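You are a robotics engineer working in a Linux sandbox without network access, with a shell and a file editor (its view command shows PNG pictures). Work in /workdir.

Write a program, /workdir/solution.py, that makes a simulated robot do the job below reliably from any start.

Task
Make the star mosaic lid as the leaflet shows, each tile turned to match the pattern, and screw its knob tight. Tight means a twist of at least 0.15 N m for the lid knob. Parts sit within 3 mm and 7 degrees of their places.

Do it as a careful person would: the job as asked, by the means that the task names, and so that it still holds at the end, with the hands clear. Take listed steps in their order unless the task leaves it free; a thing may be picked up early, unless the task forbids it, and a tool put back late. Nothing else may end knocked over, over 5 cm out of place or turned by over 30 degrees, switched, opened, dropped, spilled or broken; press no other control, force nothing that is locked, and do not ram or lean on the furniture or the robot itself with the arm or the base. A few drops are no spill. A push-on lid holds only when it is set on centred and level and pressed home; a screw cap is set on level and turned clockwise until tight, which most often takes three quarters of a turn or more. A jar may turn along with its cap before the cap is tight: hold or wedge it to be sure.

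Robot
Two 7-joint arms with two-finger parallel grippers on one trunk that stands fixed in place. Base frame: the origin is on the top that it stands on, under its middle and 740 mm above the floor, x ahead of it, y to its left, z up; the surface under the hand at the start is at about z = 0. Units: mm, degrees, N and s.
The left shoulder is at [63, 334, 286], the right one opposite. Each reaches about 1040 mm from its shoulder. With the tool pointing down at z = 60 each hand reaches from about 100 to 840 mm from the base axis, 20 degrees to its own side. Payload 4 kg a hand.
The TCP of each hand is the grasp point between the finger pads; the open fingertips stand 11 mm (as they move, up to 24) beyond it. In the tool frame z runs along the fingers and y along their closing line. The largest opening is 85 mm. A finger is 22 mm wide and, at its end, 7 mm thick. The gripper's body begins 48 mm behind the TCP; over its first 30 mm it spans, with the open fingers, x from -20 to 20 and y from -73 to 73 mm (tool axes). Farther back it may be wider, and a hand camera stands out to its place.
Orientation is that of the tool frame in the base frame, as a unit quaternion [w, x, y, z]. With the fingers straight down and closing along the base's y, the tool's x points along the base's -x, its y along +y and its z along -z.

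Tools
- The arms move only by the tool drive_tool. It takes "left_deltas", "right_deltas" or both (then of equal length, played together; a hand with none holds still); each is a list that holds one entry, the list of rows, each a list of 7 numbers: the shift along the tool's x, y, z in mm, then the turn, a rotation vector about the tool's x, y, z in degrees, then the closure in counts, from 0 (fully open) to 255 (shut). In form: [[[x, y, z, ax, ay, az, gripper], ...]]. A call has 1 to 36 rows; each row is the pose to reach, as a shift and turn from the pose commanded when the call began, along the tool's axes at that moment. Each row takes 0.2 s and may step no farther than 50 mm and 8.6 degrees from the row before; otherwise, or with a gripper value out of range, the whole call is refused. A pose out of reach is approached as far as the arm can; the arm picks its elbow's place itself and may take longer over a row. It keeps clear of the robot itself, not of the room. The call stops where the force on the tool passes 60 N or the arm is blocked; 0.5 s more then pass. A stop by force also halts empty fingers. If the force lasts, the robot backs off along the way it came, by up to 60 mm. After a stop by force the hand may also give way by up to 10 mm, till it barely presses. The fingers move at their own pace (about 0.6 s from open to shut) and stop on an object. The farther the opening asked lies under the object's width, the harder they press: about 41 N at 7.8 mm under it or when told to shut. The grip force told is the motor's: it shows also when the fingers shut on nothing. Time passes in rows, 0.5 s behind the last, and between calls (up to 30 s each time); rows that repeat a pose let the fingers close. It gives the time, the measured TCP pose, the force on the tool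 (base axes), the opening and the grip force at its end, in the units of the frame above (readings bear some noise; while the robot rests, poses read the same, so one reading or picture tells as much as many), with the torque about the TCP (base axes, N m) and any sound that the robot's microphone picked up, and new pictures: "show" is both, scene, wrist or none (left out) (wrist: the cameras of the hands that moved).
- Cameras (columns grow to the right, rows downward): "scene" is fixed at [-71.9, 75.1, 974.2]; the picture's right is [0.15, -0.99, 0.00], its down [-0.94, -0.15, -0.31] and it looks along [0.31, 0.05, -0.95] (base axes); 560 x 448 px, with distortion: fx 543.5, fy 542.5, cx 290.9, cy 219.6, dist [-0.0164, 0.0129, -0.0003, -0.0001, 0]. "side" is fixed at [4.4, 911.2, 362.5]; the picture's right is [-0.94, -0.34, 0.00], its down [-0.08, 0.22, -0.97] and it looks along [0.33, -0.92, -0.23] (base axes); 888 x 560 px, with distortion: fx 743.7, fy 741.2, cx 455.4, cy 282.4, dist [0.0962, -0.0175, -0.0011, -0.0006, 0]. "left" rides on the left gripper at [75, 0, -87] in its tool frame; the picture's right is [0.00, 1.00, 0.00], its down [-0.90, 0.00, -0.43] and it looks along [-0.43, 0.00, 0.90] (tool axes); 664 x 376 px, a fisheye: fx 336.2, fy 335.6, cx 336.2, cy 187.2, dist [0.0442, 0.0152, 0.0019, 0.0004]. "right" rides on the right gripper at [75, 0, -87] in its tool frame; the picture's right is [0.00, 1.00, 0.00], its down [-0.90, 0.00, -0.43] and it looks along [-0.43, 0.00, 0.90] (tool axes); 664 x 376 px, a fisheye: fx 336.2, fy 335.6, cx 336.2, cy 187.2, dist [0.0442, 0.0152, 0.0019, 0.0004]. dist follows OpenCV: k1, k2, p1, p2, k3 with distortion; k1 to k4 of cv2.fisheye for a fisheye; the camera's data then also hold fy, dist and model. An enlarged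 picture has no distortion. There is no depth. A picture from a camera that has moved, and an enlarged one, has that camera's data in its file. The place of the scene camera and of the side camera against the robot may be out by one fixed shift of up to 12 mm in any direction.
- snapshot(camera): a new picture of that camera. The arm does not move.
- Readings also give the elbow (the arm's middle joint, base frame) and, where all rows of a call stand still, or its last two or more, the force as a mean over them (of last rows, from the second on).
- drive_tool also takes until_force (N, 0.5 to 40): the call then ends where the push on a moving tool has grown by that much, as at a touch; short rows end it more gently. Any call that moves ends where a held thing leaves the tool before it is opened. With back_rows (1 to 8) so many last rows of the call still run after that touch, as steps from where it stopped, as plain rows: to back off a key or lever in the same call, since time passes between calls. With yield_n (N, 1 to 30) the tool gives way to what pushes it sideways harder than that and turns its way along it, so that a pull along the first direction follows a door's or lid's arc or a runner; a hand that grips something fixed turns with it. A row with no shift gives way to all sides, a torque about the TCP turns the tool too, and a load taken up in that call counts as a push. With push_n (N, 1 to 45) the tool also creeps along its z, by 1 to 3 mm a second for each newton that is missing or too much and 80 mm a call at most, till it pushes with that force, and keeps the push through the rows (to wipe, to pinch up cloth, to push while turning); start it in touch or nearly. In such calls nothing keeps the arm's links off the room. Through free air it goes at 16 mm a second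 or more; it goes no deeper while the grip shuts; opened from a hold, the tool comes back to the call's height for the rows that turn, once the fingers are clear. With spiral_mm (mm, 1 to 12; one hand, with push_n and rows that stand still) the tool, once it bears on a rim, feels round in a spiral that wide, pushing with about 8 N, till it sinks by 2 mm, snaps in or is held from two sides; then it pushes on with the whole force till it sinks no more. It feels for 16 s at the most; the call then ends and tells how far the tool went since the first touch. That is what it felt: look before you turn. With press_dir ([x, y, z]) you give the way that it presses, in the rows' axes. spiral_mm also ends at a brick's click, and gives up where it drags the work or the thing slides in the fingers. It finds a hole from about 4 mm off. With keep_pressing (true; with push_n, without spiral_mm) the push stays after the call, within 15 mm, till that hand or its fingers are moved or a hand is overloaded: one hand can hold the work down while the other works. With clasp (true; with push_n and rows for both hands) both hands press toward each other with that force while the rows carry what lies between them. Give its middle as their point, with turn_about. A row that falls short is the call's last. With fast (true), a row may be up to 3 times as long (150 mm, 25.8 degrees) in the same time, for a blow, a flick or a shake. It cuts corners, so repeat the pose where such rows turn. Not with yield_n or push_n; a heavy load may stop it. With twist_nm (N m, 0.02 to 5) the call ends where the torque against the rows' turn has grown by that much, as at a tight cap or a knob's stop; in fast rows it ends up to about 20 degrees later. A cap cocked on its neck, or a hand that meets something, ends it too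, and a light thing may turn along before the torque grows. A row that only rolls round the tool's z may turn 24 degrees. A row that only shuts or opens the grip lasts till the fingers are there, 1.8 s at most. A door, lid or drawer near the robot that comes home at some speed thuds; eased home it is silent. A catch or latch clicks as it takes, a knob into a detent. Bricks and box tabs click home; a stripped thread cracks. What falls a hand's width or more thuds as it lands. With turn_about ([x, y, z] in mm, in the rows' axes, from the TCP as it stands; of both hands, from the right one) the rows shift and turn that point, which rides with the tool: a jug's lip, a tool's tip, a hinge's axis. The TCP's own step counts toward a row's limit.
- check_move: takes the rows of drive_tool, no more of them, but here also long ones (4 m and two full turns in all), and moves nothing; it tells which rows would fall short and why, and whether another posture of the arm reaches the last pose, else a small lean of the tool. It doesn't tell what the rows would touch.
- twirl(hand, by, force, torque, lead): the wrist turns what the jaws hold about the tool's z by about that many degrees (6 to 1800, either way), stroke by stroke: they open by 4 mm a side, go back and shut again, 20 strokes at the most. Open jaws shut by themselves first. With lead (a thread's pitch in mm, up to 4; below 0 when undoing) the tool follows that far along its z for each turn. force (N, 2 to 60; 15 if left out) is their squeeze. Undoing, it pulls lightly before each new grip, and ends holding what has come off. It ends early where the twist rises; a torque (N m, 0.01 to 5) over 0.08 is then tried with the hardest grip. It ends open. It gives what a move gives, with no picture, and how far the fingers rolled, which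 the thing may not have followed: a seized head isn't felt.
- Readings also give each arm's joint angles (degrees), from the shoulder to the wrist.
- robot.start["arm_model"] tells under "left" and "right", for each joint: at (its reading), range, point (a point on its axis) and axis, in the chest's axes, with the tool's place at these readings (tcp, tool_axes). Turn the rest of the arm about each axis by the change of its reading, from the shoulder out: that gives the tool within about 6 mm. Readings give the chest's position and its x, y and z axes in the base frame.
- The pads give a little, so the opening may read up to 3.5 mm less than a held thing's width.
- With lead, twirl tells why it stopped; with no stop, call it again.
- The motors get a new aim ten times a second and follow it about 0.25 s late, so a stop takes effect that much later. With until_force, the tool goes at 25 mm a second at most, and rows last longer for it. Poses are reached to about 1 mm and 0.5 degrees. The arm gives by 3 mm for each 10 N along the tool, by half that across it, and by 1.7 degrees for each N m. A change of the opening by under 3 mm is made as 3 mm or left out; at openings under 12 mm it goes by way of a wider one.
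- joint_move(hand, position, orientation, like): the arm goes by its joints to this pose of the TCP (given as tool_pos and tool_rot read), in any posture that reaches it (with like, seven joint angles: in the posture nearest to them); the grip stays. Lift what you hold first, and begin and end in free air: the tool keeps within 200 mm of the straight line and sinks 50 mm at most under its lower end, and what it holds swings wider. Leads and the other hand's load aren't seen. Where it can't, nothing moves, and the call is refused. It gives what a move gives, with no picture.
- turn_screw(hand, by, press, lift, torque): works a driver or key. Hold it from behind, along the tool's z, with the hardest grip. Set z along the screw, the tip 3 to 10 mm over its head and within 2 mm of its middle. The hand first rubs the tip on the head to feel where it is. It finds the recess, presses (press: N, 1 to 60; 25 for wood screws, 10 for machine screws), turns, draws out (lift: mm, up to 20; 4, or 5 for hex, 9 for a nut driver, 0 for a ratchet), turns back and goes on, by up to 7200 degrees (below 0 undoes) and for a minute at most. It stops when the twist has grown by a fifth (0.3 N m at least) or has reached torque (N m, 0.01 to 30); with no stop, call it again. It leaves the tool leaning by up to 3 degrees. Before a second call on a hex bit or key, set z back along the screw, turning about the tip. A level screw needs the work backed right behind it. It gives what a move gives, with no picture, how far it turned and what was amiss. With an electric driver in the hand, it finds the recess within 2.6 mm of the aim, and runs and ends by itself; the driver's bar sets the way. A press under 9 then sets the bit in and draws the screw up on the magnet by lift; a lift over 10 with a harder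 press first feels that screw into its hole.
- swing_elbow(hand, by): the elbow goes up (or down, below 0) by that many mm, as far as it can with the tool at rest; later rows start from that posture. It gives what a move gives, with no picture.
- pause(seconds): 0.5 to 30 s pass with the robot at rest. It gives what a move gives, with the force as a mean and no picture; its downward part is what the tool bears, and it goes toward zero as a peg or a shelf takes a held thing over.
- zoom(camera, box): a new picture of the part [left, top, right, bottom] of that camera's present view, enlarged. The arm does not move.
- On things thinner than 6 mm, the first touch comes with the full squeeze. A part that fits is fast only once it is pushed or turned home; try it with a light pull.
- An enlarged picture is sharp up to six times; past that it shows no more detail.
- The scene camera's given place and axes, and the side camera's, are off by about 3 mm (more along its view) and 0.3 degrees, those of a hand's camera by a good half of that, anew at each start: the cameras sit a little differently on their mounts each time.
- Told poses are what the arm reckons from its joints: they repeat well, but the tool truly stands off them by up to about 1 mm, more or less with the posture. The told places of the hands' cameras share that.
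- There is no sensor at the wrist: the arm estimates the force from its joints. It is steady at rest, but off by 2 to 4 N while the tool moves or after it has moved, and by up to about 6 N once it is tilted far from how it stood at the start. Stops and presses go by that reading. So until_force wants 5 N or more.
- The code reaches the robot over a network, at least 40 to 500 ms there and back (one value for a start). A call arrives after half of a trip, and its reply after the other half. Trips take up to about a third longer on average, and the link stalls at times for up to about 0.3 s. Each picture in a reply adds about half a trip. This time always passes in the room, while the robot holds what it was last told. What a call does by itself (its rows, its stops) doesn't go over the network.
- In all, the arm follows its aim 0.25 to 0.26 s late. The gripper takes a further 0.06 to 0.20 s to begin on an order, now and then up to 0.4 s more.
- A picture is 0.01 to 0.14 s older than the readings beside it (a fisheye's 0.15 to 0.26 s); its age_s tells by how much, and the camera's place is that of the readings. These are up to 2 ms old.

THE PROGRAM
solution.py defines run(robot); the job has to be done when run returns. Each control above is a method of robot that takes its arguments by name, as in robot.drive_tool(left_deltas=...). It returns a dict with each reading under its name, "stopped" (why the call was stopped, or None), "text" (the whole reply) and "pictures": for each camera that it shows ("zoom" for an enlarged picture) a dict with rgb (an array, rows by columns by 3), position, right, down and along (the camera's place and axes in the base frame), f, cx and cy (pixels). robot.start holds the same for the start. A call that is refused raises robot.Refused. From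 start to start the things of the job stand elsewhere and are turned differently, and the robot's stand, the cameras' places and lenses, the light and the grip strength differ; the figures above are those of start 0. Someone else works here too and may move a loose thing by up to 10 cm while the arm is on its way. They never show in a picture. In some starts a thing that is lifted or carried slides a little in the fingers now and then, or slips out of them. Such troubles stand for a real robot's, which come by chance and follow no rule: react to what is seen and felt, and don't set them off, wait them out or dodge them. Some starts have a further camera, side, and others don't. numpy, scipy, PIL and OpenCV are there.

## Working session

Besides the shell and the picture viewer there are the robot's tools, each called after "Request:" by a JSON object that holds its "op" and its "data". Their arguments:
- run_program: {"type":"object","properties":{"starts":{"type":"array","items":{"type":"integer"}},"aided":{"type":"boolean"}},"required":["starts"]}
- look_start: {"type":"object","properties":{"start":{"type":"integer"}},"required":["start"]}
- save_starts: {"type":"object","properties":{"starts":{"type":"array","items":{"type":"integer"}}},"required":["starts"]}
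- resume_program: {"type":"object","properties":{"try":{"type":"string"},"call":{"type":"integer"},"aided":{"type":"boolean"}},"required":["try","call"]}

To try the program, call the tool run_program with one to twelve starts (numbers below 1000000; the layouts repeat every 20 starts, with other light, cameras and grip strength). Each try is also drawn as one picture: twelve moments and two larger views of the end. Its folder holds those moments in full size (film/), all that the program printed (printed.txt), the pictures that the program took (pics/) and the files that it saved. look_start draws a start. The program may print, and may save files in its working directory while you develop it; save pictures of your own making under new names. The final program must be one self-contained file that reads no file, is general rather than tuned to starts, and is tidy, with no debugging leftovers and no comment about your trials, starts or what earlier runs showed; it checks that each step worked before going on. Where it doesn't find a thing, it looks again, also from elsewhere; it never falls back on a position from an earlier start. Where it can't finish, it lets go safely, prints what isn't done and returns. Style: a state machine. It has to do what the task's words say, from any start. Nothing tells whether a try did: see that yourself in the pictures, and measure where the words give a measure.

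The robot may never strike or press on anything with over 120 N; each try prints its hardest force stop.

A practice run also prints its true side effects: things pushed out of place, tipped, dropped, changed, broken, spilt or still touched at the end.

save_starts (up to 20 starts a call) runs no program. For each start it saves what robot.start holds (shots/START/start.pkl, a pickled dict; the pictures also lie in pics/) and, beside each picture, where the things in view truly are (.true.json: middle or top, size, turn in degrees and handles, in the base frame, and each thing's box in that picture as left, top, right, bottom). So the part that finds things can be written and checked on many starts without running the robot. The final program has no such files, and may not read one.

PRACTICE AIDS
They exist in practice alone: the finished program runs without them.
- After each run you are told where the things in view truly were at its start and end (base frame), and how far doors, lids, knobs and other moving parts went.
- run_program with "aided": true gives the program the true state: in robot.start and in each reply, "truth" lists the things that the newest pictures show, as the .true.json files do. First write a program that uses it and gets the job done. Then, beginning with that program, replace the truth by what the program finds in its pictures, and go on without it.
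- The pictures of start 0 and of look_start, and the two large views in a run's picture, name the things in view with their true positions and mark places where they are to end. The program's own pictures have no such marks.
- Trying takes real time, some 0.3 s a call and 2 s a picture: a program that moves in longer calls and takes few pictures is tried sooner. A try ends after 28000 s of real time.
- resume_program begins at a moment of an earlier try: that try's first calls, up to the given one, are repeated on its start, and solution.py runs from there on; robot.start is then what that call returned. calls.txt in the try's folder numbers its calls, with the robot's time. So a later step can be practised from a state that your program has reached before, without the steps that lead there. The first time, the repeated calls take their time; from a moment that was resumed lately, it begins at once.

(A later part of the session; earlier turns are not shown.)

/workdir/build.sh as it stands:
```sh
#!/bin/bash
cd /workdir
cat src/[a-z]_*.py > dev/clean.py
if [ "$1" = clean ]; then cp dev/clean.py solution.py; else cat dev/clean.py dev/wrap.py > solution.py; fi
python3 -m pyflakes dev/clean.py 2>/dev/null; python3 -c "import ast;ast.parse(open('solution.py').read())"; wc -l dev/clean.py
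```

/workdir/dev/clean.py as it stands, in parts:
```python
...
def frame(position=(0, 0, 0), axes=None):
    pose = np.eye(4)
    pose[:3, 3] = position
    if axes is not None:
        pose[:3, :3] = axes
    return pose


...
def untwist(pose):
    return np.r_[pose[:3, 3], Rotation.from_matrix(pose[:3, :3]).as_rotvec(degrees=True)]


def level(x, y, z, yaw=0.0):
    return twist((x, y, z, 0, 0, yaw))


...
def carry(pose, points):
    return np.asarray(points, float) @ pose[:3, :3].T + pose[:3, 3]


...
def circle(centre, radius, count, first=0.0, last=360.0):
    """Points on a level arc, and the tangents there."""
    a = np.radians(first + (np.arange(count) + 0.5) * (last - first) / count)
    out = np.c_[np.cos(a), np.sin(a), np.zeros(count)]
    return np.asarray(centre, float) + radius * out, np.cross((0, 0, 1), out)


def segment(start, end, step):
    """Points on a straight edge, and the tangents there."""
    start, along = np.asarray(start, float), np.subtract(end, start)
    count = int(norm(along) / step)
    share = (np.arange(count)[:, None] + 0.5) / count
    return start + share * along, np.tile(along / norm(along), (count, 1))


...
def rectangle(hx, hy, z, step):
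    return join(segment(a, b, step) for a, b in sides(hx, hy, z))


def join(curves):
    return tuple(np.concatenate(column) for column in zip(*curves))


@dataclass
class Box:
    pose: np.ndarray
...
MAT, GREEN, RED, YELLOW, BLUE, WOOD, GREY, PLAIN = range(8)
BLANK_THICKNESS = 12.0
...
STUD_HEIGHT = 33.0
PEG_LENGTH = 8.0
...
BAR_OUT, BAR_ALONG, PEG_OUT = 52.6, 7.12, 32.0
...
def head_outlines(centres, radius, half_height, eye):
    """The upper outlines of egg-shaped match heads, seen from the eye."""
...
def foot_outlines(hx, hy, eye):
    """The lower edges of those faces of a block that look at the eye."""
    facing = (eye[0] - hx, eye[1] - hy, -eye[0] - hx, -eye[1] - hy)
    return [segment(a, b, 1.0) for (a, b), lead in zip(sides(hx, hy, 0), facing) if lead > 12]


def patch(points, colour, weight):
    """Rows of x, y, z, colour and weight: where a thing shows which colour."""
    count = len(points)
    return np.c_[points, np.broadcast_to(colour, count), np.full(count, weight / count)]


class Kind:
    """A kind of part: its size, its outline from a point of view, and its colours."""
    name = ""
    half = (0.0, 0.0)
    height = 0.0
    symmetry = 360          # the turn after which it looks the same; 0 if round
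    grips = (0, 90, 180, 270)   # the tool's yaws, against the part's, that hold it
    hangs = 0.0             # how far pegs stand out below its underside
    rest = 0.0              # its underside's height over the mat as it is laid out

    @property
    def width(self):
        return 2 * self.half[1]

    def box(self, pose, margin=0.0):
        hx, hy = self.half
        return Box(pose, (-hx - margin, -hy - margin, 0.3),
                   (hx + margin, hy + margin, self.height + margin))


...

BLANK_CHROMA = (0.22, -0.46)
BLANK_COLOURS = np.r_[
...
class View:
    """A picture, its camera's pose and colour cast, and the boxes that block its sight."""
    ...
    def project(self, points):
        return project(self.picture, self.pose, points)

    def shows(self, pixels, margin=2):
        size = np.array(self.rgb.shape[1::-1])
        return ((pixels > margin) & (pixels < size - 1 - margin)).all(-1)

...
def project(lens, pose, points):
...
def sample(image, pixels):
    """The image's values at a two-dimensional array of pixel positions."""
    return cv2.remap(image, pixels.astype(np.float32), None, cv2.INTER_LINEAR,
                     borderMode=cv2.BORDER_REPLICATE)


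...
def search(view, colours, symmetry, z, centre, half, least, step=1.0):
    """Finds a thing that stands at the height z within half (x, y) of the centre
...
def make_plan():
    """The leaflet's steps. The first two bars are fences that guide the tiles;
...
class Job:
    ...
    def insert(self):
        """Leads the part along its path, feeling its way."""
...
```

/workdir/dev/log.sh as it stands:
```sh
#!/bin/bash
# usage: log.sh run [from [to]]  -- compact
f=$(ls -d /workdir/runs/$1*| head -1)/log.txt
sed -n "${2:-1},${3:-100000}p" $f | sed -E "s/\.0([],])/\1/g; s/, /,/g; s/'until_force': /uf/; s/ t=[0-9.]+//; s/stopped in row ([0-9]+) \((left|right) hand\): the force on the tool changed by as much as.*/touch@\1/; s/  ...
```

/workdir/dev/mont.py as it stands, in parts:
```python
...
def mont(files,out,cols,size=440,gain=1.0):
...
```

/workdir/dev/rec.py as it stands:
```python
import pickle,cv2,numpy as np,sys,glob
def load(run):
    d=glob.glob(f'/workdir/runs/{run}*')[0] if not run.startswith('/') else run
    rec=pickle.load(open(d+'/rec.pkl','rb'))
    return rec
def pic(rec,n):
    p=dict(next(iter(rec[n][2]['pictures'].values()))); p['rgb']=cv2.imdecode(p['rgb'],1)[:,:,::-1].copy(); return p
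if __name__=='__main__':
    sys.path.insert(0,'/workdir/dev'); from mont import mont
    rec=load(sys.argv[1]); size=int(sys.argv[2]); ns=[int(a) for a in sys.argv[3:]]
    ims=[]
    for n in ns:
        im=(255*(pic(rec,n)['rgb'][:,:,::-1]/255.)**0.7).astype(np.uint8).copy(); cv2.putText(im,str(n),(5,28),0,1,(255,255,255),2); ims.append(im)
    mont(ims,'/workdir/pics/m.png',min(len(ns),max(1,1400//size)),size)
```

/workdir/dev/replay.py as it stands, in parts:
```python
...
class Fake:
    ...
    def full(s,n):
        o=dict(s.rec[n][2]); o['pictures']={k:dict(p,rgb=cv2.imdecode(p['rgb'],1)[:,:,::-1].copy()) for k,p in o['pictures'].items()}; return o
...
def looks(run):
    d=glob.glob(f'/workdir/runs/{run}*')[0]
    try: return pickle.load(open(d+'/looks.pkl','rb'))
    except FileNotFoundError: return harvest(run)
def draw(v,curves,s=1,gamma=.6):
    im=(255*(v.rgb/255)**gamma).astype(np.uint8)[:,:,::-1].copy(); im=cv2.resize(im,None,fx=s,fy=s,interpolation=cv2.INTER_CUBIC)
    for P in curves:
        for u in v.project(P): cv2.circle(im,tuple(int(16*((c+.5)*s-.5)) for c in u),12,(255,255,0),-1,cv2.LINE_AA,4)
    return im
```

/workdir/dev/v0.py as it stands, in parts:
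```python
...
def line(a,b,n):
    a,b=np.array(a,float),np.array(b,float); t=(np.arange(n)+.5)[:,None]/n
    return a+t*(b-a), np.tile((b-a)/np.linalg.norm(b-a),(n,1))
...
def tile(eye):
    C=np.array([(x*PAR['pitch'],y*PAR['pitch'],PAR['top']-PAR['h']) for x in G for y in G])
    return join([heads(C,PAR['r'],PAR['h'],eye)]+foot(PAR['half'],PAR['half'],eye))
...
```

```bash
cd /workdir && for r in 014_start15 014_start0 014_start17 014_start18 014_start13; do echo == $r; W=230 dev/log.sh $r | grep -B2 -E "RAISED (Slip|Obs)" | sed -E 's/ j=\[[^]]*\]//; s/like=.*//'; done; grep -m1 -A1 "the held thing" runs/014_start17/log.txt | cut -c150-500; python3 dev/rec.py 014_start17 460 436 426 ; cp pics/m.png pics/m1.png;  python3 dev/rec.py 014_start18 460 384; python3 -c "
import cv2,numpy as np
a=cv2.imread('pics/m1.png');b=cv2.imread('pics/m.png');cv2.imwrite('pics/m.png',np.hstack([a,b]))"
```

```text
== 014_start15
== 014_start0
 #331 r n=4 d=[-0.1,0,-52,0,-0,0,255] -> p=[351,-136.5,113.1] F=[-0.3,2,0.4] w=30.0
 #332 r n=13 d=[-113.4,-290.5,0.5,-0.1,0.1,-90.1,255] -> p=[251.9,121.2,112.8] F=[-0.1,0.2,1.2] w=0.0 STOP stopped in row 12 (right hand): the held thing left the tool; the commanded pose is now the meas
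 RAISED Slipped 
--
 #353 l n=11 d=[-77,57.1,0.2,0.3,-0.3,-89.8,255] -> p=[294.1,78.8,112.8] F=[-0.4,-0.5,-0.3] w=30.0
 #354 l n=11 d=[-56.5,-76.7,-0,-0.1,-0.3,-89.4,255] -> p=[246.1,144,112.4] F=[0.1,-1,-0.9] w=0.0 STOP stopped in row 10 (left hand): the held thing left the tool; the commanded pose is now the measured
 RAISED Slipped 
== 014_start17
BRING left point tile
 #201 r n=4 d=[0.2,-0.4,-52,-0,-0,0,255] -> p=[211.8,-101,110.4] F=[0.4,-0.3,-1.2] w=0.0 STOP stopped in row 4 (right hand): the held thing left the tool; the commanded pose is now the measured one
 RAISED Slipped 
--
 #430 l n=4 d=[-0.1,0.1,-51,-0,-0,0,255] -> p=[333.1,230.1,126.7] F=[-0.4,0,0.1] w=13.9
 #431 l n=11 d=[259.1,56.2,0.1,0.1,0,90.1,255] -> p=[308.7,112.9,126.8] F=[0.9,1.9,1.4] w=0.0 STOP stopped in row 6 (left hand): the held thing left the tool; the commanded pose is now the measured one
 RAISED Slipped 
== 014_start18
 #378 l n=4 d=[0.2,-0.1,-51,0,0,0,255] -> p=[382.8,178.6,127.3] F=[0.8,-0.9,-0.1] w=14.1
 #379 l n=11 d=[259.2,51.1,0.9,-0.1,0,89.7,255] -> p=[359.4,61.6,127.7] F=[1.3,-0.5,-1.3] w=0.0 STOP stopped in row 6 (left hand): the held thing left the tool; the commanded pose is now the measured one
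 RAISED Slipped 
== 014_start13
 10] STOP stopped in row 4 (right hand): the held thing left the tool; the commanded pose is now the measured one
```

View /workdir/pics/m.png

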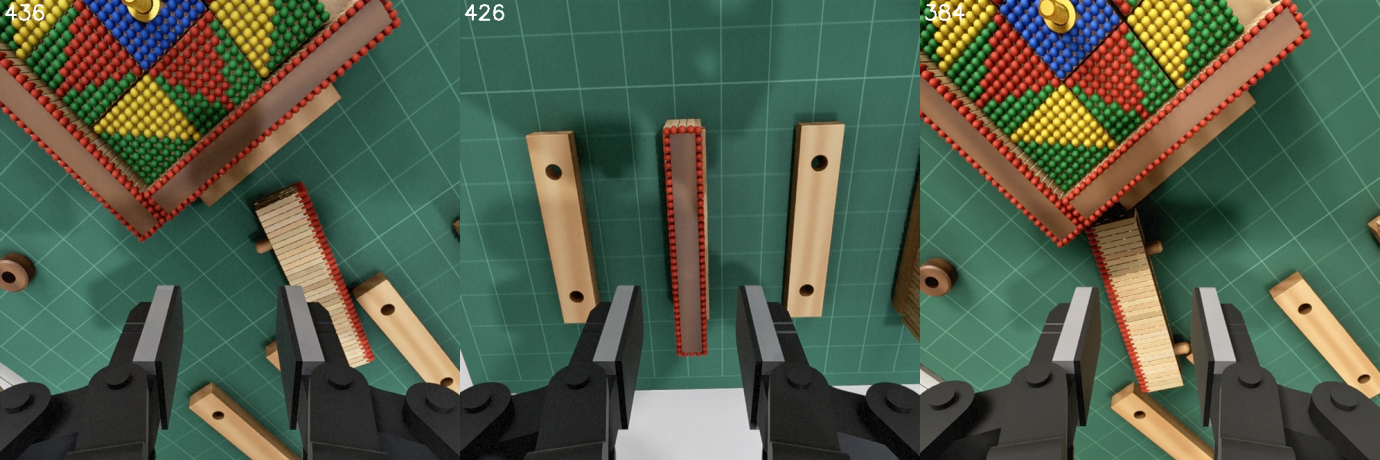

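```bash
cd /workdir && W=120 dev/log.sh 014_start0 | grep -A400 -m1 "RAISED Slip" | grep -E "zoom|snap|^[A-Z]|fit" | head -24 | tr '\n' ';' | cut -c1-900; python3 dev/rec.py 014_start0 660 337 359
```

```text
RECOVER near left corner tile;SEEK near left corner tile; #341 zoom left;SEEK near left corner tile; #347 zoom left; fit corner tile n=9 lid:[ 80.97 -124.44 -11.85 0.01 -0.02 -89.69] vs guess:[-1. -0.72 0.11 -0. -0.01 -0.1 ] e=0.70 c=0.;GRASP near left corner tile;BRING near left corner tile;RECOVER near left corner tile;SEEK near left corner tile; #362 zoom left;SEEK near left corner tile;SURVEY near left corner tile; #367 snapshot left; #371 snapshot left; #376 snapshot right; #380 snapshot right; #384 snapshot right; #388 snapshot right;SEEK near left corner tile; #393 zoom right; fit corner tile n=9 lid:[-22.76 -82.24 -12.66 -0. -0. 38.34] vs guess:[-0.35 -0.47 -0.67 0. -0. -2.17] e=0.45 c=0.87;SEEK near left corner tile;SURVEY near left corner tile;Traceback (most recent call last):
  File "/workdir/dev/rec.py", line 13, in <module>
    im=(255*(pic(rec,n)['rgb'][:,:,::-1]/255.)**0.7).astype(np.uint8).copy(); cv2.putText(im,str(n),(5,28),0,1,(255,255,255),2); ims.append(im)
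             ~~~^^^^^^^
  File "/workdir/dev/rec.py", line 7, in pic
    p=dict(next(iter(rec[n][2]['pictures'].values()))); p['rgb']=cv2.imdecode(p['rgb'],1)[:,:,::-1].copy(); return p
           ~~~~^^^^^^^^^^^^^^^^^^^^^^^^^^^^^^^^^^^^^^
StopIteration
```

View /workdir/pics/m.png

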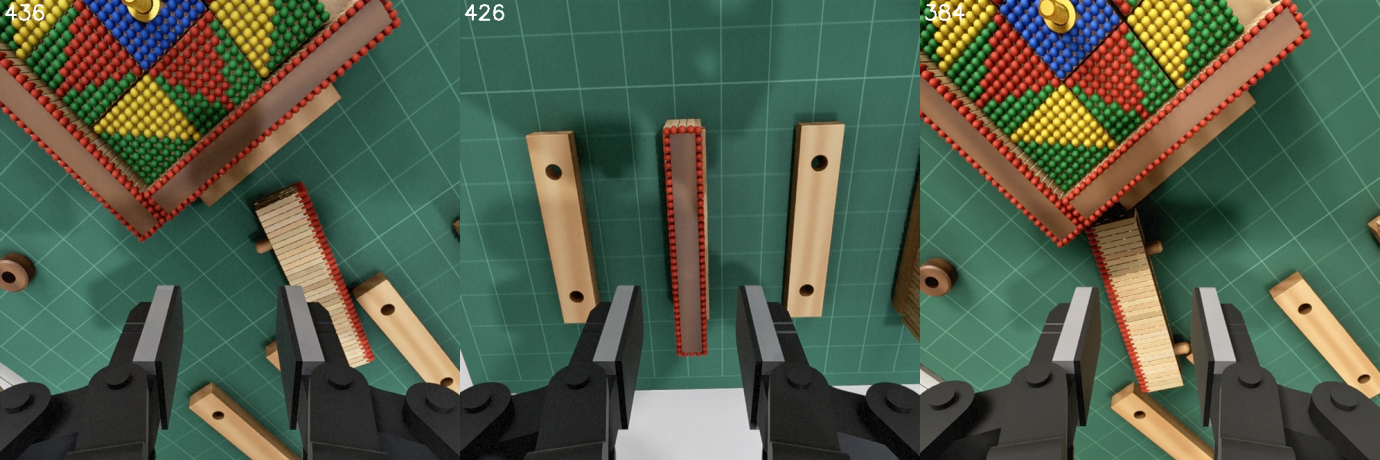

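```bash
cd /workdir && python3 dev/rec.py 014_start0 460 341 362 393
```

```text
(no output)
```

View /workdir/pics/m.png

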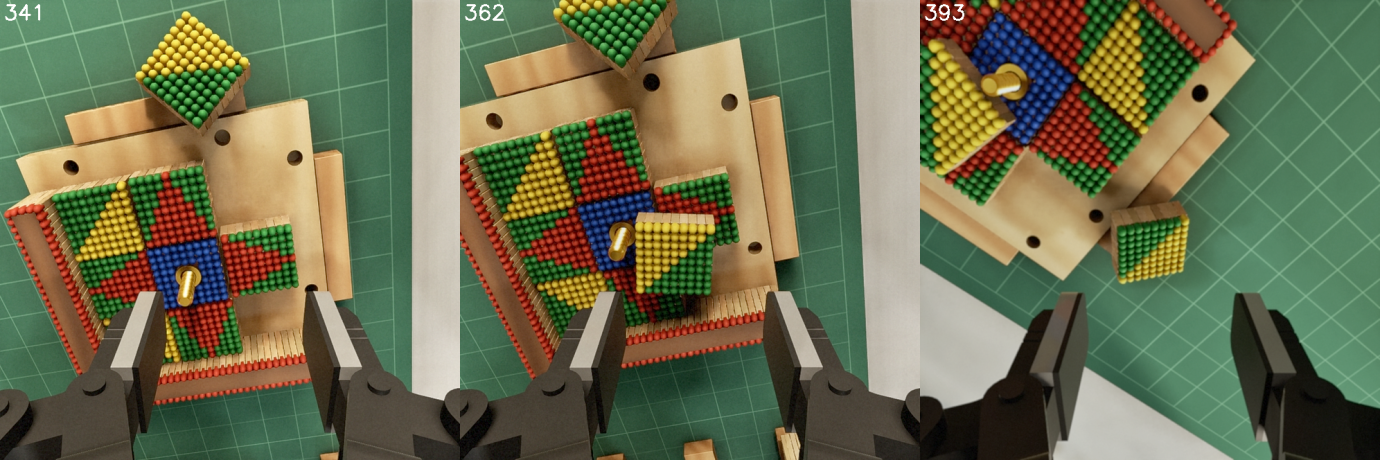

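```bash
cd /workdir && cat > dev/stat.py <<'E'
import sys,re,glob,numpy as np
for run in sys.argv[1:]:
  for d in sorted(glob.glob(f'/workdir/runs/{run}*')):
    print('==',d.split('/')[-1]); st=''
    for l in open(d+'/log.txt'):
        if l[0]!=' ': st=l.strip(); continue
        m=re.search(r'fit .*vs guess:\[(.*)\] e=(\S+) c=(\S+)',l)
        if m:
            v=np.array(m[1].split(),float); e,c=float(m[2]),float(m[3]); k=st.split()[0]
            if (k=='BRING' and (np.linalg.norm(v[:3])>1.6 or np.linalg.norm(v[3:])>2.5 or e<0.5)) or (k=='CHECK' and (np.linalg.norm(v[:2])>2 or abs(v[2])>1.2 or np.linalg.norm(v[3:])>2.5 or e<0.6)) or (k=='SEEK' and (e<0.6 or c<0.8)):
                print('  ',st,v.round(1).tolist(),e,c)
        if 'TEXT' in l or 'REFUSED' in l or 'SOUND' in l: print('  ',st,l.strip()[:150])
        if 'twirl' in l: print('   twirl',re.findall(r'rolled: (\S+)',l),'stop' if 'stopped' in l else '',end='')
    print()
E
python3 dev/stat.py 014; W=170 dev/log.sh 014_start9 | tail -9; for r in 014_start0; do n=$(grep -n "BRING left point" runs/$r/log.txt | head -1 | cut -d: -f1); W=170 dev/log.sh $r $n $((n+24)) | sed -E 's/ j=\[[^]]*\]//; s/like=.*//'; done
```

```text
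== 014_start0
   CHECK centre tile [0.4, 0.2, -0.6, 2.9, -0.6, -0.6] 0.73 0.89
   CHECK far point tile [0.8, -2.0, -0.4, -0.4, 0.4, 0.1] 0.75 0.98
   BRING left point tile [-2.1, -0.4, -1.8, -0.0, 5.0, 0.5] 0.57 0.97
   BRING left point tile [1.9, 0.4, -1.7, 0.0, -6.5, -0.8] 0.76 0.94
   SEEK near left corner tile [-0.4, -0.5, -0.7, 0.0, -0.0, -2.2] 0.45 0.87
   SEEK near left corner tile [-0.6, -0.5, 0.8, 0.0, -0.0, 0.4] 0.49 0.99
   SEEK near left corner tile [-0.4, -0.4, -0.8, 0.0, 0.0, -1.5] 0.46 0.86
   SEEK near left corner tile [0.6, -0.5, -0.2, -0.0, 0.0, -0.7] 0.49 0.98

== 014_start13
   CHECK left point tile [-0.7, 2.4, -0.6, 0.3, 0.2, 0.2] 0.82 1.0
   CHECK right point tile [1.6, -1.2, 1.6, -0.2, 3.5, 0.1] 0.68 0.98
   twirl ['640.0']    twirl ['640.0']    twirl ['157.0'] stop   twirl ['12.0'] stop
== 014_start15
   CHECK far point tile [1.0, -2.0, -0.7, -0.4, 0.6, -0.2] 0.83 0.99
   SEEK collar [-0.4, 1.6, 0.9, 0.0, 0.0, -0.0] 0.4 0.81
   SEEK collar [1.1, -0.4, 0.6, -0.0, -0.0, -0.0] 0.19 0.96
   SEEK collar [0.5, -0.7, -0.1, 0.0, 0.0, 0.0] 0.19 0.53
   INSERT collar TEXT left joints allow a turn about the tool's z of: [210.0, -290.0] | the left tool went since the first touch: [-0.6, 0.1, -17.6] | stopped in row 4
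   twirl ['640.0']    twirl ['640.0']    twirl ['136.0'] stop   twirl ['11.0'] stop
== 014_start17
   CHECK left point tile [0.2, 2.0, 0.1, -0.0, -0.1, 0.2] 0.91 1.0
   SEEK right bar [0.5, -0.3, 1.7, -0.0, 0.0, -0.9] 0.36 0.53
   SEEK near bar [-0.5, -0.8, -0.4, 0.0, 0.0, -0.2] 0.33 0.57
   SEEK near bar [1.1, -0.9, 1.1, 0.0, 0.0, 0.2] 0.35 0.57
   SEEK near bar [-1.2, -0.8, 1.0, 0.0, 0.0, -0.1] 0.32 0.57
   SEEK near bar [-1.0, -0.7, 1.5, 0.0, -0.0, 0.5] 0.35 0.51
   SEEK near bar [0.1, -0.7, 0.6, 0.0, 0.0, 0.2] 0.36 0.57

== 014_start18
   CHECK far left corner tile [1.5, 0.9, -1.4, 0.1, -0.1, 0.1] 0.82 0.91
   BRING near right corner tile [-1.6, -0.0, 1.5, 0.0, 0.8, -0.4] 0.81 0.82
   SEEK right bar [0.2, -0.1, -0.3, -0.0, 0.0, 0.3] 0.34 0.61
   SEEK near bar [0.7, -0.2, 0.1, -0.0, -0.0, 0.8] 0.33 0.6
   SEEK near bar [-1.5, 0.4, 1.3, -0.0, -0.0, 0.3] 0.38 0.62
   SEEK near bar [0.6, 0.3, 1.5, -0.0, -0.0, 0.0] 0.34 0.61
   SEEK near bar [-1.2, 0.2, -0.7, -0.0, -0.0, 0.6] 0.34 0.6
   SEEK near bar [-0.2, 0.3, -0.5, -0.0, -0.0, 0.5] 0.34 0.6

== 014_start9
   INSERT far bar TEXT left joints allow a turn about the tool's z of: [200.0, -270.0] | the left tool went since the first touch: [0.2, 0.6, -7.3] | stopped in row 4 (
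   SEEK far point tile REFUSED joint_move it found no way there; nothing moved

 lid moved [ 0.06 -0.08 0. -0. 0. 0.07] e=0.84
 fit centre tile n=9 lid:[-0.45 -0.38 -0.38 0.9 0.97 -0.04] vs guess:[-0.45 -0.38 -0.38 0.9 0.97 -0.04] e=0.70 c=0.90
SEEK far point tile
 #156 r n=2 d=[0.1,0.2,-51.3,-0,0,0,0] -> p=[271,-25.2,175.1] F=[-1.7,1.7,-2.8] w=85.1 j=[26,22,-39,111,18,52,16]
 #157 r JOINT -> p=[400,-520.1,289.8] j=[-43,14,-18,95,4,72,115] like=[-49,32,-30,105,22,48,99] 
 REFUSED joint_move it found no way there; nothing moved
 RAISED Refused it found no way there; nothing moved
FINISH far point tile
 #158 l JOINT -> p=[400.3,519.9,290.3] j=[-41,13,-15,95,3,72,116] like=[-49,32,-30,105,22,48,99] 
BRING left point tile
 #187 l n=4 d=[0.2,0.1,-51.7,0,-0,-0,255] -> p=[351.2,-67.5,110.5] F=[0.1,0.1,-1.7] w=30.0
 #188 l n=11 d=[81.8,220.4,-0,-0.1,-0.3,-89.9,255] -> p=[268.9,152.3,110.2] F=[-1,-0.7,-1.3] w=30.0
 #190 zoom left
 fit point tile n=9 lid:[-2.52 26.25 38.11 -3.72 3.68 90.51] vs guess:[-2.06 -0.39 -1.78 -0. 5.03 0.51] e=0.57 c=0.97
 lid moved [ 0.07 0.43 0. -0. 0. 0.02] e=0.71
INSERT left point tile
 #191 l n=2 d=[-0.2,-0.8,0,-0,-3.8,0.4,255] -> p=[269.3,152.7,109.7] F=[-1.2,1,1] w=30.0
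 #192 l n=11 d=[1.4,-0.2,21.1,-0,0,-0,255] {uf9.0} -> p=[270.1,152.9,88.1] F=[-2.3,0.7,1.3] w=30.0
 #193 l n=2 d=[0.2,0.5,-0.4,-0.1,-1,0.1,255] -> p=[269.2,152.7,88.1] F=[1,2.1,1] w=30.0
 #194 l n=3 d=[-2.4,0,0.2,-0,0,0,255] {uf9.0} -> p=[268.7,154.7,88.9] F=[0.7,0.2,-0.8] w=30.0
 #195 l n=21 d=[1.7,-0.1,20.6,0,0,-0,255] {uf9.0} -> p=[269.4,154.3,73.8] F=[-1.4,0.5,2.5] w=30.0 STOP touch@17
BRING left point tile
 #196 l n=3 d=[-3.1,0.1,-37.7,0,0,-0,255] -> p=[268.8,155.3,111.7] F=[-1.6,1.1,-1.8] w=30.0
 #197 l n=1 d=[2.6,-0.7,-0.1,0.2,-0.3,0.1,255] -> p=[269.4,152.4,111.3] F=[-2,2.3,-0.8] w=30.0
 #199 zoom left
 fit point tile n=9 lid:[-2.03 30.61 38.04 5.09 -5.61 89.26] vs guess:[ 1.9 0.42 -1.69 0. -6.5 -0.78] e=0.76 c=0.94
 lid moved [ 0.05 0.45 -0. 0. 0. -0.1 ] e=0.73
INSERT left point tile
 #200 l n=3 d=[-2.2,-0.6,0.2,-0.3,5.5,-0.4,255] -> p=[270.4,154.2,111.9] F=[-1.9,0.3,-0.4] w=30.0
 #201 l n=2 d=[-0.8,0.3,0.5,-0,0.9,-0,255] -> p=[270,156.2,111.1] F=[0.4,0.2,0.1] w=30.0
 #202 l n=11 d=[0.7,-0,20.7,0,0,0,255] {uf9.0} -> p=[270.1,154.5,90.3] F=[-0.1,1.1,0.6] w=30.0
 #203 l n=2 d=[-0.5,0,-0.1,-0,0.4,-0.1,255] -> p=[270.3,154.8,90.1] F=[-1.7,1,1.4] w=30.0
 #204 l n=2 d=[-0.3,0.2,-0.3,0.3,-0.1,-0.1,255] -> p=[269.7,154.8,90.8] F=[-1,0.5,-2.1] w=30.0
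 #205 l n=2 d=[-0.3,-0.3,0.3,-0.1,-0.1,-0.1,255] -> p=[269.8,154.8,90.7] F=[-0.9,0.4,-1.9] w=30.0
```

```bash
cd /workdir && cat > dev/k3.py <<'E'
import sys; sys.path.insert(0,'dev')
from replay import *
from rec import pic
import clean as m
run='014_start17'; L=looks(run); rec=load(run)
def ortho(l,z,x0,x1,y0,y1,s=4):
    v=m.View(pic(rec,l['n']),l['cam'],l['cast'])
    X,Y=np.meshgrid(np.arange(x1,x0,-1/s),np.arange(y1,y0,-1/s),indexing='ij')
    im=m.sample(v.rgb,v.project(m.carry(l['lid'],np.dstack([X,Y,0*X+z]))))
    im=(255*(im/255)**.7).astype(np.uint8)[:,:,::-1].copy()
    for x in range(int(np.ceil(x0/10))*10,x1,10): cv2.line(im,(0,int((x1-x)*s)),(8,int((x1-x)*s)),(255,255,255)); cv2.putText(im,str(x),(10,int((x1-x)*s)+4),0,.35,(255,255,255))
    for y in range(int(np.ceil(y0/10))*10,y1,10): cv2.line(im,(int((y1-y)*s),0),(int((y1-y)*s),8),(255,255,255)); cv2.putText(im,str(y),(int((y1-y)*s)-10,20),0,.35,(255,255,255))
    return im
cal=[l for l in L if l['state']=='FIND_BLANK']
l=[l for l in L if l['n']==426][0]
a=ortho(cal[3],-4,-80,80,-80,80); b=ortho(l,-4,-20,140,145,265)
print(m.untwist(m.inv(cal[3]['lid'])@cal[3]['cam'])[:3],m.untwist(m.inv(l['lid'])@l['cam'])[:3])
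cv2.imwrite('pics/m.png',np.hstack([a,b]))
E
python3 dev/k3.py
```

```text
Traceback (most recent call last):
  File "/workdir/dev/k3.py", line 16, in <module>
    a=ortho(cal[3],-4,-80,80,-80,80); b=ortho(l,-4,-20,140,145,265)
  File "/workdir/dev/k3.py", line 9, in ortho
    im=m.sample(v.rgb,v.project(m.carry(l['lid'],np.dstack([X,Y,0*X+z]))))
                                ~~~~~~~^^^^^^^^^^^^^^^^^^^^^^^^^^^^^^^^^
  File "/workdir/dev/clean.py", line 50, in carry
    return np.asarray(points, float) @ pose[:3, :3].T + pose[:3, 3]
                                       ~~~~^^^^^^^^
TypeError: 'NoneType' object is not subscriptable
```

View /workdir/pics/m.png

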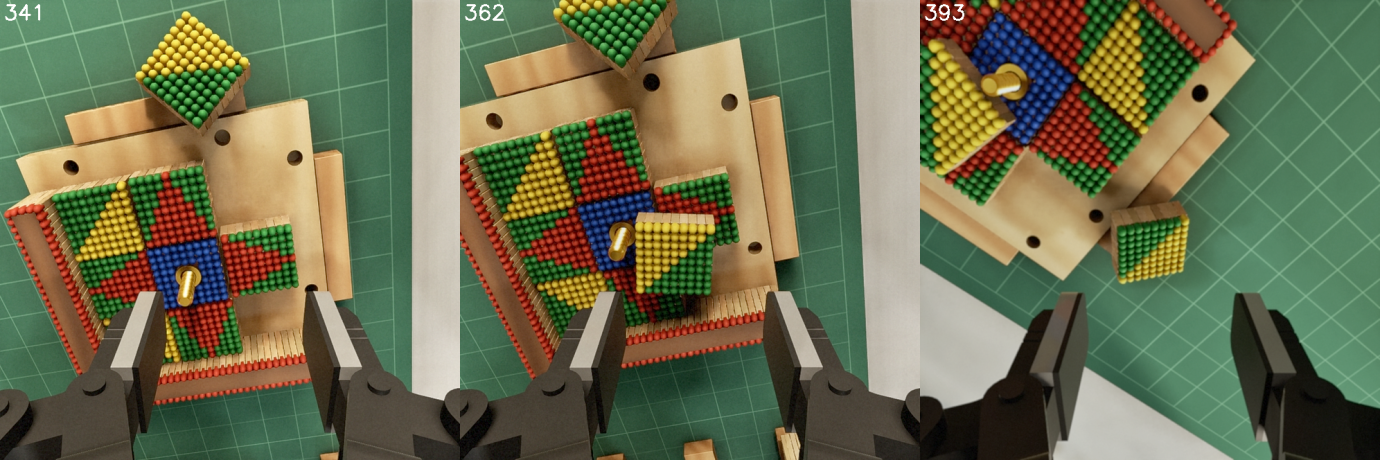

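```bash
cd /workdir && sed -i "s/cal=\[l for l in L if l\['state'\]=='FIND_BLANK'\]/cal=[l for l in L if l['state']=='CHECK'][:1]*4/" dev/k3.py && python3 dev/k3.py && echo ok
```

```text
[  0.49631224 -72.28237629 170.40406894] [ 56.97407943 130.86220944 169.3009687 ]
ok
```

View /workdir/pics/m.png

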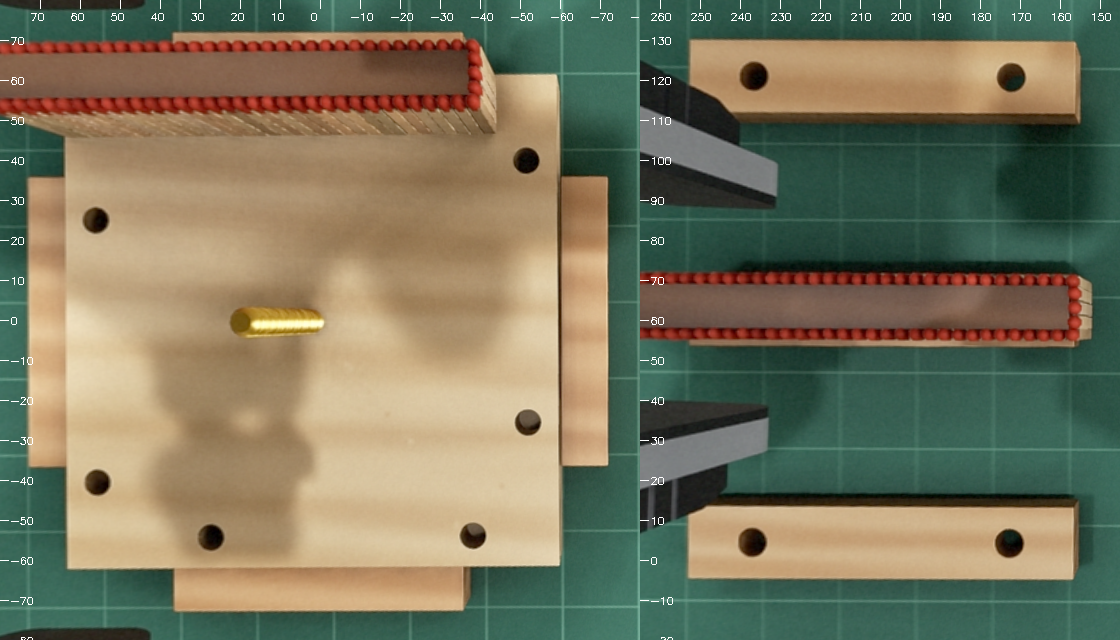

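```bash
cd /workdir && cp -r src dev/src_v1 && python3 - <<'E'
s=open('src/a_geometry.py').read()
s=s.replace('''@dataclass
class Box:''','''def block_skin(low, high, step=1.0):
    """Points on the faces of a block, and the normals there."""
    ticks = [np.linspace(a, b, 2 * max(round((b - a) / step), 1) + 1)[1::2] for a, b in zip(low, high)]
    faces = []
    for axis in range(3):
        for sign, corner in ((-1, low), (1, high)):
            points = np.stack(np.meshgrid(*ticks[:axis], corner[axis], *ticks[axis + 1:]), -1).reshape(-1, 3)
            faces.append((points, np.tile(sign * np.eye(3)[axis], (len(points), 1))))
    return join(faces)


def turned_skin(profile):
    """The same for a turned body, whose profile of radii and heights runs upward."""
    rings = []
    for (r0, z0), (r1, z1) in zip(profile, profile[1:]):
        for (r, _, z), (dr, _, dz) in zip(*segment((r0, 0, z0), (r1, 0, z1), 1.0)):
            out = circle((0, 0, 0), 1, int(2 * np.pi * r))[0]
            rings.append((r * out + (0, 0, z), dz * out - (0, 0, dr)))
    return join(rings)


@dataclass
class Box:''')
open('src/a_geometry.py','w').write(s)

s=open('src/b_parts.py').read()
a=s.index('class Kind:'); b=s.index('BLANK_CHROMA')
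s=s[:a]+'''class Body:
    """A thing as points on its skin, one to the square mm, with their normals and colours."""

    def __init__(self, skin, paint=lambda x, y, z: WOOD):
        order = np.random.default_rng(0).permutation(len(skin[0]))
        self.skin, self.normals = skin[0][order], skin[1][order]
        self.paint = np.array([paint(*point) for point in self.skin])


class Kind(Body):
    """A kind of part: its size, its outline from a point of view, and its colours from above."""
    name = ""
    half = (0.0, 0.0)
    height = 0.0
    symmetry = 360      # the turn after which it looks the same; 0 if round
    hangs = 0.0         # how far pegs stand out below its underside
    rest = 0.0          # its underside's height over the mat as it is laid out

    @property
    def width(self):
        return 2 * self.half[1]

    def middle(self, pose):
        return carry(pose, (0, 0, self.height / 2))

    def box(self, pose, margin=0.0):
        hx, hy = self.half
        return Box(pose, (-hx - margin, -hy - margin, 0.3),
                   (hx + margin, hy + margin, self.height + margin))


class Tile(Kind):
    half, height = (15.0, 15.0), 14.0

    def __init__(self, name, symmetry, colour_at):
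        super().__init__(block_skin((-15, -15, 0), (15, 15, 14)),
                         lambda x, y, z: colour_at(round(x * 0.29), round(y * 0.29)) if z > 10 else WOOD)
        self.name, self.symmetry = name, symmetry
        cells = [(i, j) for i in range(-4, 5) for j in range(-4, 5) if colour_at(i, j) != WOOD]
        self.heads = np.array([(i * 30 / 9, j * 30 / 9, 11.6) for i, j in cells])
        self.colours = np.r_[patch(self.heads + (0, 0, 1), [colour_at(*c) for c in cells], 0.75),
                             patch(rectangle(17.5, 17.5, 13, 3)[0], PLAIN, 0.25)]

    def outline(self, eye):
        return join([head_outlines(self.heads, 1.62, 2.0, eye)] + foot_outlines(14.95, 14.95, eye))


class Bar(Kind):
    name, half, height, symmetry = "frame bar", (52.5, 7.0), 24.0, 180
    hangs, rest = PEG_LENGTH, 9.0

    def __init__(self):
        pegs = [block_skin((x - 3, -3, -PEG_LENGTH), (x + 3, 3, 0)) for x in (-PEG_OUT, PEG_OUT)]
        super().__init__(join([block_skin((-52.5, -7, 0), (52.5, 7, 24)), *pegs]),
                         lambda x, y, z: RED if z > 20 and (abs(x) > 50 or abs(y) > 4) else WOOD)
        self.heads = np.array([((i - 16.5) * 3.088, y, 21.3) for i in range(34) for y in (-5.95, 5.95)]
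                              + [(x, y, 21.3) for x in (-51.4, 51.4) for y in (-3, 0, 3)])
        self.colours = np.r_[patch(self.heads + (0, 0, 1), RED, 0.5),
                             patch(rectangle(47, 2, 22.5, 3)[0], WOOD, 0.3),
                             patch(rectangle(55.5, 10.5, 22.5, 3)[0], PLAIN, 0.2)]

    def outline(self, eye):
        return join([head_outlines(self.heads, 1.48, 2.0, eye)] + foot_outlines(52.4, 6.95, eye))


class Round(Kind):
    """A turned part; its rims are given as radius, height, and first and last
    angle of their visible arcs, counted from the side of the eye."""
    symmetry = 0

    def __init__(self, name, profile, colour, rims, colours):
        super().__init__(turned_skin(profile), lambda x, y, z: colour)
        radius, self.height = np.max(profile, 0).astype(float)
        self.name, self.half = name, (radius, radius)
        self.rims, self.colours = rims, np.concatenate(colours)

    def outline(self, eye):
        bearing = np.degrees(np.arctan2(eye[1], eye[0]))
        return join(circle((0, 0, z), r, int(r * (b - a) / 35), bearing + a, bearing + b)
                    for r, z, a, b in self.rims)


def ring(radius, z):
    return circle((0, 0, z), radius, 24)[0]


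BAR = Bar()
CENTRE = Tile("centre tile", 90, lambda i, j: WOOD if max(abs(i), abs(j)) <= 1 else BLUE)
POINT = Tile("point tile", 360, lambda i, j: RED if 2 * abs(j) <= 4 - i else GREEN)
CORNER = Tile("corner tile", 360, lambda i, j: YELLOW if i + j <= 0 else GREEN)
COLLAR = Round("collar", [(3, 0), (9, 0), (9, 10), (3, 10)], WOOD,
               [(9.0, 1, -70, 70), (9.0, 9, 110, 250), (3.45, 10, 0, 360), (8.0, 10, -70, 70)],
               [patch(ring(6.5, 7), WOOD, 0.5), patch(ring(13.5, 5), MAT, 0.5)])
KNOB = Round("knob", [(2, 0), (13, 0), (13, 12), (8, 16.5), (0, 18)], RED,
             [(12.97, 0.4, -65, 65), (12.97, 12.0, 0, 360)],
             [patch(np.r_[ring(5, 7), ring(11.5, 7)], RED, 0.65), patch(ring(17.5, 7), PLAIN, 0.35)])
KINDS = (BAR, CENTRE, POINT, CORNER, COLLAR, KNOB)

RACK = Body(block_skin((-48, -9, -BAR.rest), (48, 9, 0)))
NESTED_BLANK = Body(join([block_skin((-60, -60, -BLANK_THICKNESS), (60, 60, 0)),
                          block_skin((-72.4, -36, -BLANK_THICKNESS), (72.4, 36, -4)),
                          block_skin((-36, -72.4, -BLANK_THICKNESS), (36, 72.4, -4)),
                          block_skin((-2, -2, 0), (2, 2, STUD_HEIGHT))]))
'''+s[b:]
open('src/b_parts.py','w').write(s)
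E
cat > src/c_vision2.py <<'E'
# ---------------------------------------------------------------- fallen parts

class Scene:
    """The things that are known to stand on the mat, given as (body, pose)."""
    ORIGIN, SIZE = np.array([-100, -700]), (900, 1400)

    def __init__(self, things, mat_z):
        self.mat_z = mat_z
        self.points, self.paint = join((carry(pose, body.skin), body.paint) for body, pose in things)
        tops = np.full(self.SIZE, mat_z, np.float32)
        np.maximum.at(tops, self.cells(self.points), self.points[:, 2])
        self.tops = {0: cv2.morphologyEx(tops, cv2.MORPH_CLOSE, np.ones((3, 3)))}

    def cells(self, points):
        cells = np.clip((points[..., :2] - self.ORIGIN).round().astype(int), 0, np.array(self.SIZE) - 1)
        return cells[..., 0], cells[..., 1]

    def clearance(self, points, margin=0):
        """How high the points are over the things, these made wider all round by the margin."""
        if margin not in self.tops:
            disc = cv2.getStructuringElement(cv2.MORPH_ELLIPSE, (2 * abs(margin) + 1,) * 2)
            self.tops[margin] = (cv2.dilate if margin > 0 else cv2.erode)(self.tops[0], disc)
        return points[..., 2] - self.tops[margin][self.cells(points)]

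    def expect(self, view):
        """For each pixel, how far off the known things are, and how much better than
        theirs each colour fits what it shows."""
        shape = view.rgb.shape[:2]
        pixels, distances = view.project(self.points), norm(self.points - view.eye, axis=1)
        order = np.argsort(-distances)
        order = order[view.shows(pixels[order])]
        depth, paint = np.full(shape, 1e4, np.float32), np.full(shape, MAT)
        spots = pixels[order, None].astype(int) + np.array([(0, 0), (0, 1), (1, 0), (1, 1)])
        depth[spots[..., 1], spots[..., 0]] = distances[order, None]
        paint[spots[..., 1], spots[..., 0]] = self.paint[order, None]
        allowed = np.dstack([paint == colour for colour in (MAT, GREEN, RED, YELLOW, BLUE, WOOD, MAT)])
        shares = view.shares()[..., :PLAIN]
        known = (shares * cv2.dilate(allowed.astype(np.uint8), np.ones((3, 3)))).sum(-1, keepdims=True)
        return cv2.dilate(depth, np.ones((3, 3))), np.log((shares + 0.15) / (known + 0.15))


class Hunt:
    """Seeks a part that may lie any way up, in several views of a known scene."""

    def __init__(self, kind, scene, views):
        self.kind, self.scene = kind, scene
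        self.sights = [(view, *scene.expect(view)) for view in views]
        self.skin = kind.skin - (0, 0, kind.height / 2)
        self.random = np.random.default_rng(1)

    def gains(self, points, paint):
        """For each view: what colours at these points would explain, and the ways to the eye."""
        for view, depth, gain in self.sights:
            pixels = view.project(points)
            shown = view.shows(pixels)
            u, v = np.moveaxis((pixels * shown[..., None]).round().astype(int), -1, 0)
            sight = view.eye - points
            distance = norm(sight, axis=-1)
            yield gain[v, u, paint] * (shown & (distance < depth[v, u] + 3)), sight / distance[..., None]

    def place(self, middles, turns, count):
        return np.einsum("nij,pj->npi", turns.as_matrix(), self.skin[:count]) + middles[:, None]

    def score(self, middles, turns, count):
        """How much the part would explain in each of these poses; it must
        rest on the scene, and not in it."""
        points = self.place(middles, turns, count)
        normals = np.einsum("nij,pj->npi", turns.as_matrix(), self.kind.normals[:count])
        explained = sum((gain * np.maximum((normals * sight).sum(-1), 0)).mean(1)
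                        for gain, sight in self.gains(points, self.kind.paint[:count]))
        sunk = np.maximum(-1 - self.scene.clearance(points, -2), 0).mean(1)
        afloat = np.maximum(self.scene.clearance(points, 2).min(1) - 2, 0)
        return 4 * explained / len(self.sights) - 0.5 * sunk - 0.02 * afloat

    def scatter(self, centre, half, count):
        """Random poses at rest, most of them where the views show something unknown."""
        spots = np.c_[centre + self.random.uniform(-1, 1, (20000, 2)) * half, np.zeros(20000)]
        spots[:, 2] = 10 - self.scene.clearance(spots, -2)
        news = np.mean([np.max([gain for gain, _ in self.gains(spots, colour)], 0, initial=0)
                        for colour in np.unique(self.kind.paint)], 0)
        odds = news ** 3 + 1e-3
        middles = spots[self.random.choice(len(spots), count, p=odds / odds.sum())]
        middles[:, :2] += self.random.normal(0, 4, (count, 2))
        faces = self.random.choice([0, 0, 0, 90, 270, 180], count)
        sides = self.random.choice([0, 180] if self.kind is BAR else [0, 90, 180, 270], count)
        leans = self.random.normal(0, 1, (count, 3)) * self.random.choice([0, 18], (count, 1))
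        turns = Rotation.from_rotvec(leans, degrees=True) * Rotation.from_euler(
            "zxz", np.c_[sides, faces, self.random.uniform(0, 360, count)], degrees=True)
        middles[:, 2] -= self.scene.clearance(self.place(middles, turns, 120), -2).min(1)
        return middles, turns

    def best(self, centre, half):
        """The part's likeliest pose within half (x, y) of the centre, and its score."""
        middles, turns = self.scatter(centre, half, 12000)
        scores = self.score(middles, turns, 120)
        for keep, count, reach in ((240, 150, 5), (120, 200, 4), (60, 300, 3), (24, 500, 2), (8, 900, 1), (3, 2000, 0.5)):
            top = np.argsort(-scores)[:keep]
            middles, turns = middles[top], turns[top]
            for _ in range(5):
                middles, turns, scores = self.climb(middles, turns, count, reach)
        top = scores.argmax()
        return frame(middles[top], turns[top].as_matrix()) @ level(0, 0, -self.kind.height / 2), scores[top]

    def climb(self, middles, turns, count, reach, brood=12):
        """Replaces each pose by the best of some near it, about reach (mm) off."""
        parents = np.repeat(np.arange(len(middles)), brood)
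        steps = self.random.normal(0, reach, (len(parents), 6)) * (self.random.random((len(parents), 6)) < 0.5)
        steps[::brood] = 0
        hx, hy = self.kind.half
        spins = steps[:, 3:] / (hy + 5, hx, hx)
        if isinstance(self.kind, Tile):
            spins[1::brood] = np.outer(self.random.integers(1, 4, len(middles)), (0, 0, np.pi / 2))
        middles, turns = middles[parents] + 0.7 * steps[:, :3], turns[parents] * Rotation.from_rotvec(spins)
        scores = self.score(middles, turns, count)
        best = scores.reshape(-1, brood).argmax(1) + np.arange(0, len(parents), brood)
        return middles[best], turns[best], scores[best]


E
./build.sh
cat > dev/h1.py <<'E'
import sys,time; sys.path.insert(0,'dev')
from replay import *
from rec import pic
from mont import mont
import clean as m
np.set_printoptions(precision=1,suppress=True)
def boxlines(kind,pose):
    hx,hy=kind.half; h=kind.height
    P=[m.rectangle(hx,hy,h,1)[0],m.rectangle(hx,hy,0,4)[0]]
    return [m.carry(pose,p) for p in P]
def test(run,kind,k,centre,extra=(),ns=None):
    L=[l for l in looks(run) if l['state']=='SURVEY' and l['k']==k][:6]; rec=load(run)
    L=sorted(L,key=lambda l:np.linalg.norm(l['pose'][:2,3]+(20,0)-centre))[:4]
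    views=[m.View(pic(rec,l['n']),l['cam'],l['cast']) for l in L]; lid=L[0]['lid']
    things=[(m.NESTED_BLANK,lid)]+[(s.kind,lid@s.pose) for s in m.make_plan()[:k]]+[(m.RACK,lid@m.level(x,205,-3,90)) for x in(-55,3,61,119)]
    things+=[(m.COLLAR,lid@m.level(135,35,-12)),(m.KNOB,lid@m.level(135,-35,-12))]+[(q,lid@p) for q,p in extra]
    t=time.time(); sc=m.Scene(things,lid[2,3]-12); h=m.Hunt(kind,sc,views); t1=time.time()
    pose,s=h.best(np.array(centre),(80,80))
    print(run,kind.name,kind.middle(pose),'up',pose[:3,2].round(2),'x',pose[:3,0].round(2),'score %.2f'%s,'t %.1f %.1f'%(t1-t,time.time()-t1))
    ims=[]
    for v in views[:2]:
        im=draw(v,boxlines(kind,pose),2); x,y=(v.project(kind.middle(pose))*2).astype(int)
        ims.append(cv2.copyMakeBorder(im,600,600,600,600,0)[y+600-170:y+600+170,x+600-170:x+600+170])
    return ims
if __name__=='__main__':
    ims=test('014_start17',m.BAR,12,(300,150))+test('014_start18',m.BAR,12,(370,90))
    bars=[(m.BAR,m.level(x,205,-3,90)) for x in(-55,61)]
    ims+=test('014_start0',m.CORNER,9,(250,190),bars)+test('014_start0',m.CORNER,9,(250,20),bars)
    test('014_start17',m.CORNER,12,(270,-10)); test('014_start17',m.BAR,12,(270,-60));test('014_start17',m.KNOB,12,(270,20));test('014_start17',m.COLLAR,12,(270,-20))
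    mont(ims,'pics/m.png',4,340)
E
python3 dev/h1.py
```

```text
1123 dev/clean.py
014_start17 frame bar [292.7 164.1  34.2] up [-1.   0.3 -0.1] x [-0.3 -1.   0. ] score 1.16 t 0.3 5.5
014_start18 frame bar [389.1  90.7  35.1] up [ 0.9 -0.5 -0.1] x [0.5 0.9 0. ] score 1.17 t 0.3 5.4
014_start0 corner tile [251.6 135.   59.4] up [0. 0. 1.] x [ 0.3  0.9 -0. ] score 0.98 t 0.3 5.4
014_start0 corner tile [253.1  47.   39. ] up [ 0.  -0.3  1. ] x [0.7 0.7 0.2] score 0.96 t 0.3 5.5
014_start17 corner tile [216.8   2.8  64.5] up [1.  0.  0.2] x [-0.1 -0.5  0.8] score -0.02 t 0.3 5.5
014_start17 frame bar [215.3  18.7  54.2] up [ 0.2  0.  -1. ] x [0. 1. 0.] score -0.02 t 0.3 5.6
014_start17 knob [261.7  -2.6  64.5] up [-0.9 -0.  -0.5] x [ 0.4  0.4 -0.8] score -0.25 t 0.3 5.5
014_start17 collar [264.   76.6  75.3] up [-0.3  0.9  0.2] x [ 0.3  0.3 -0.9] score 0.16 t 0.3 5.3
```

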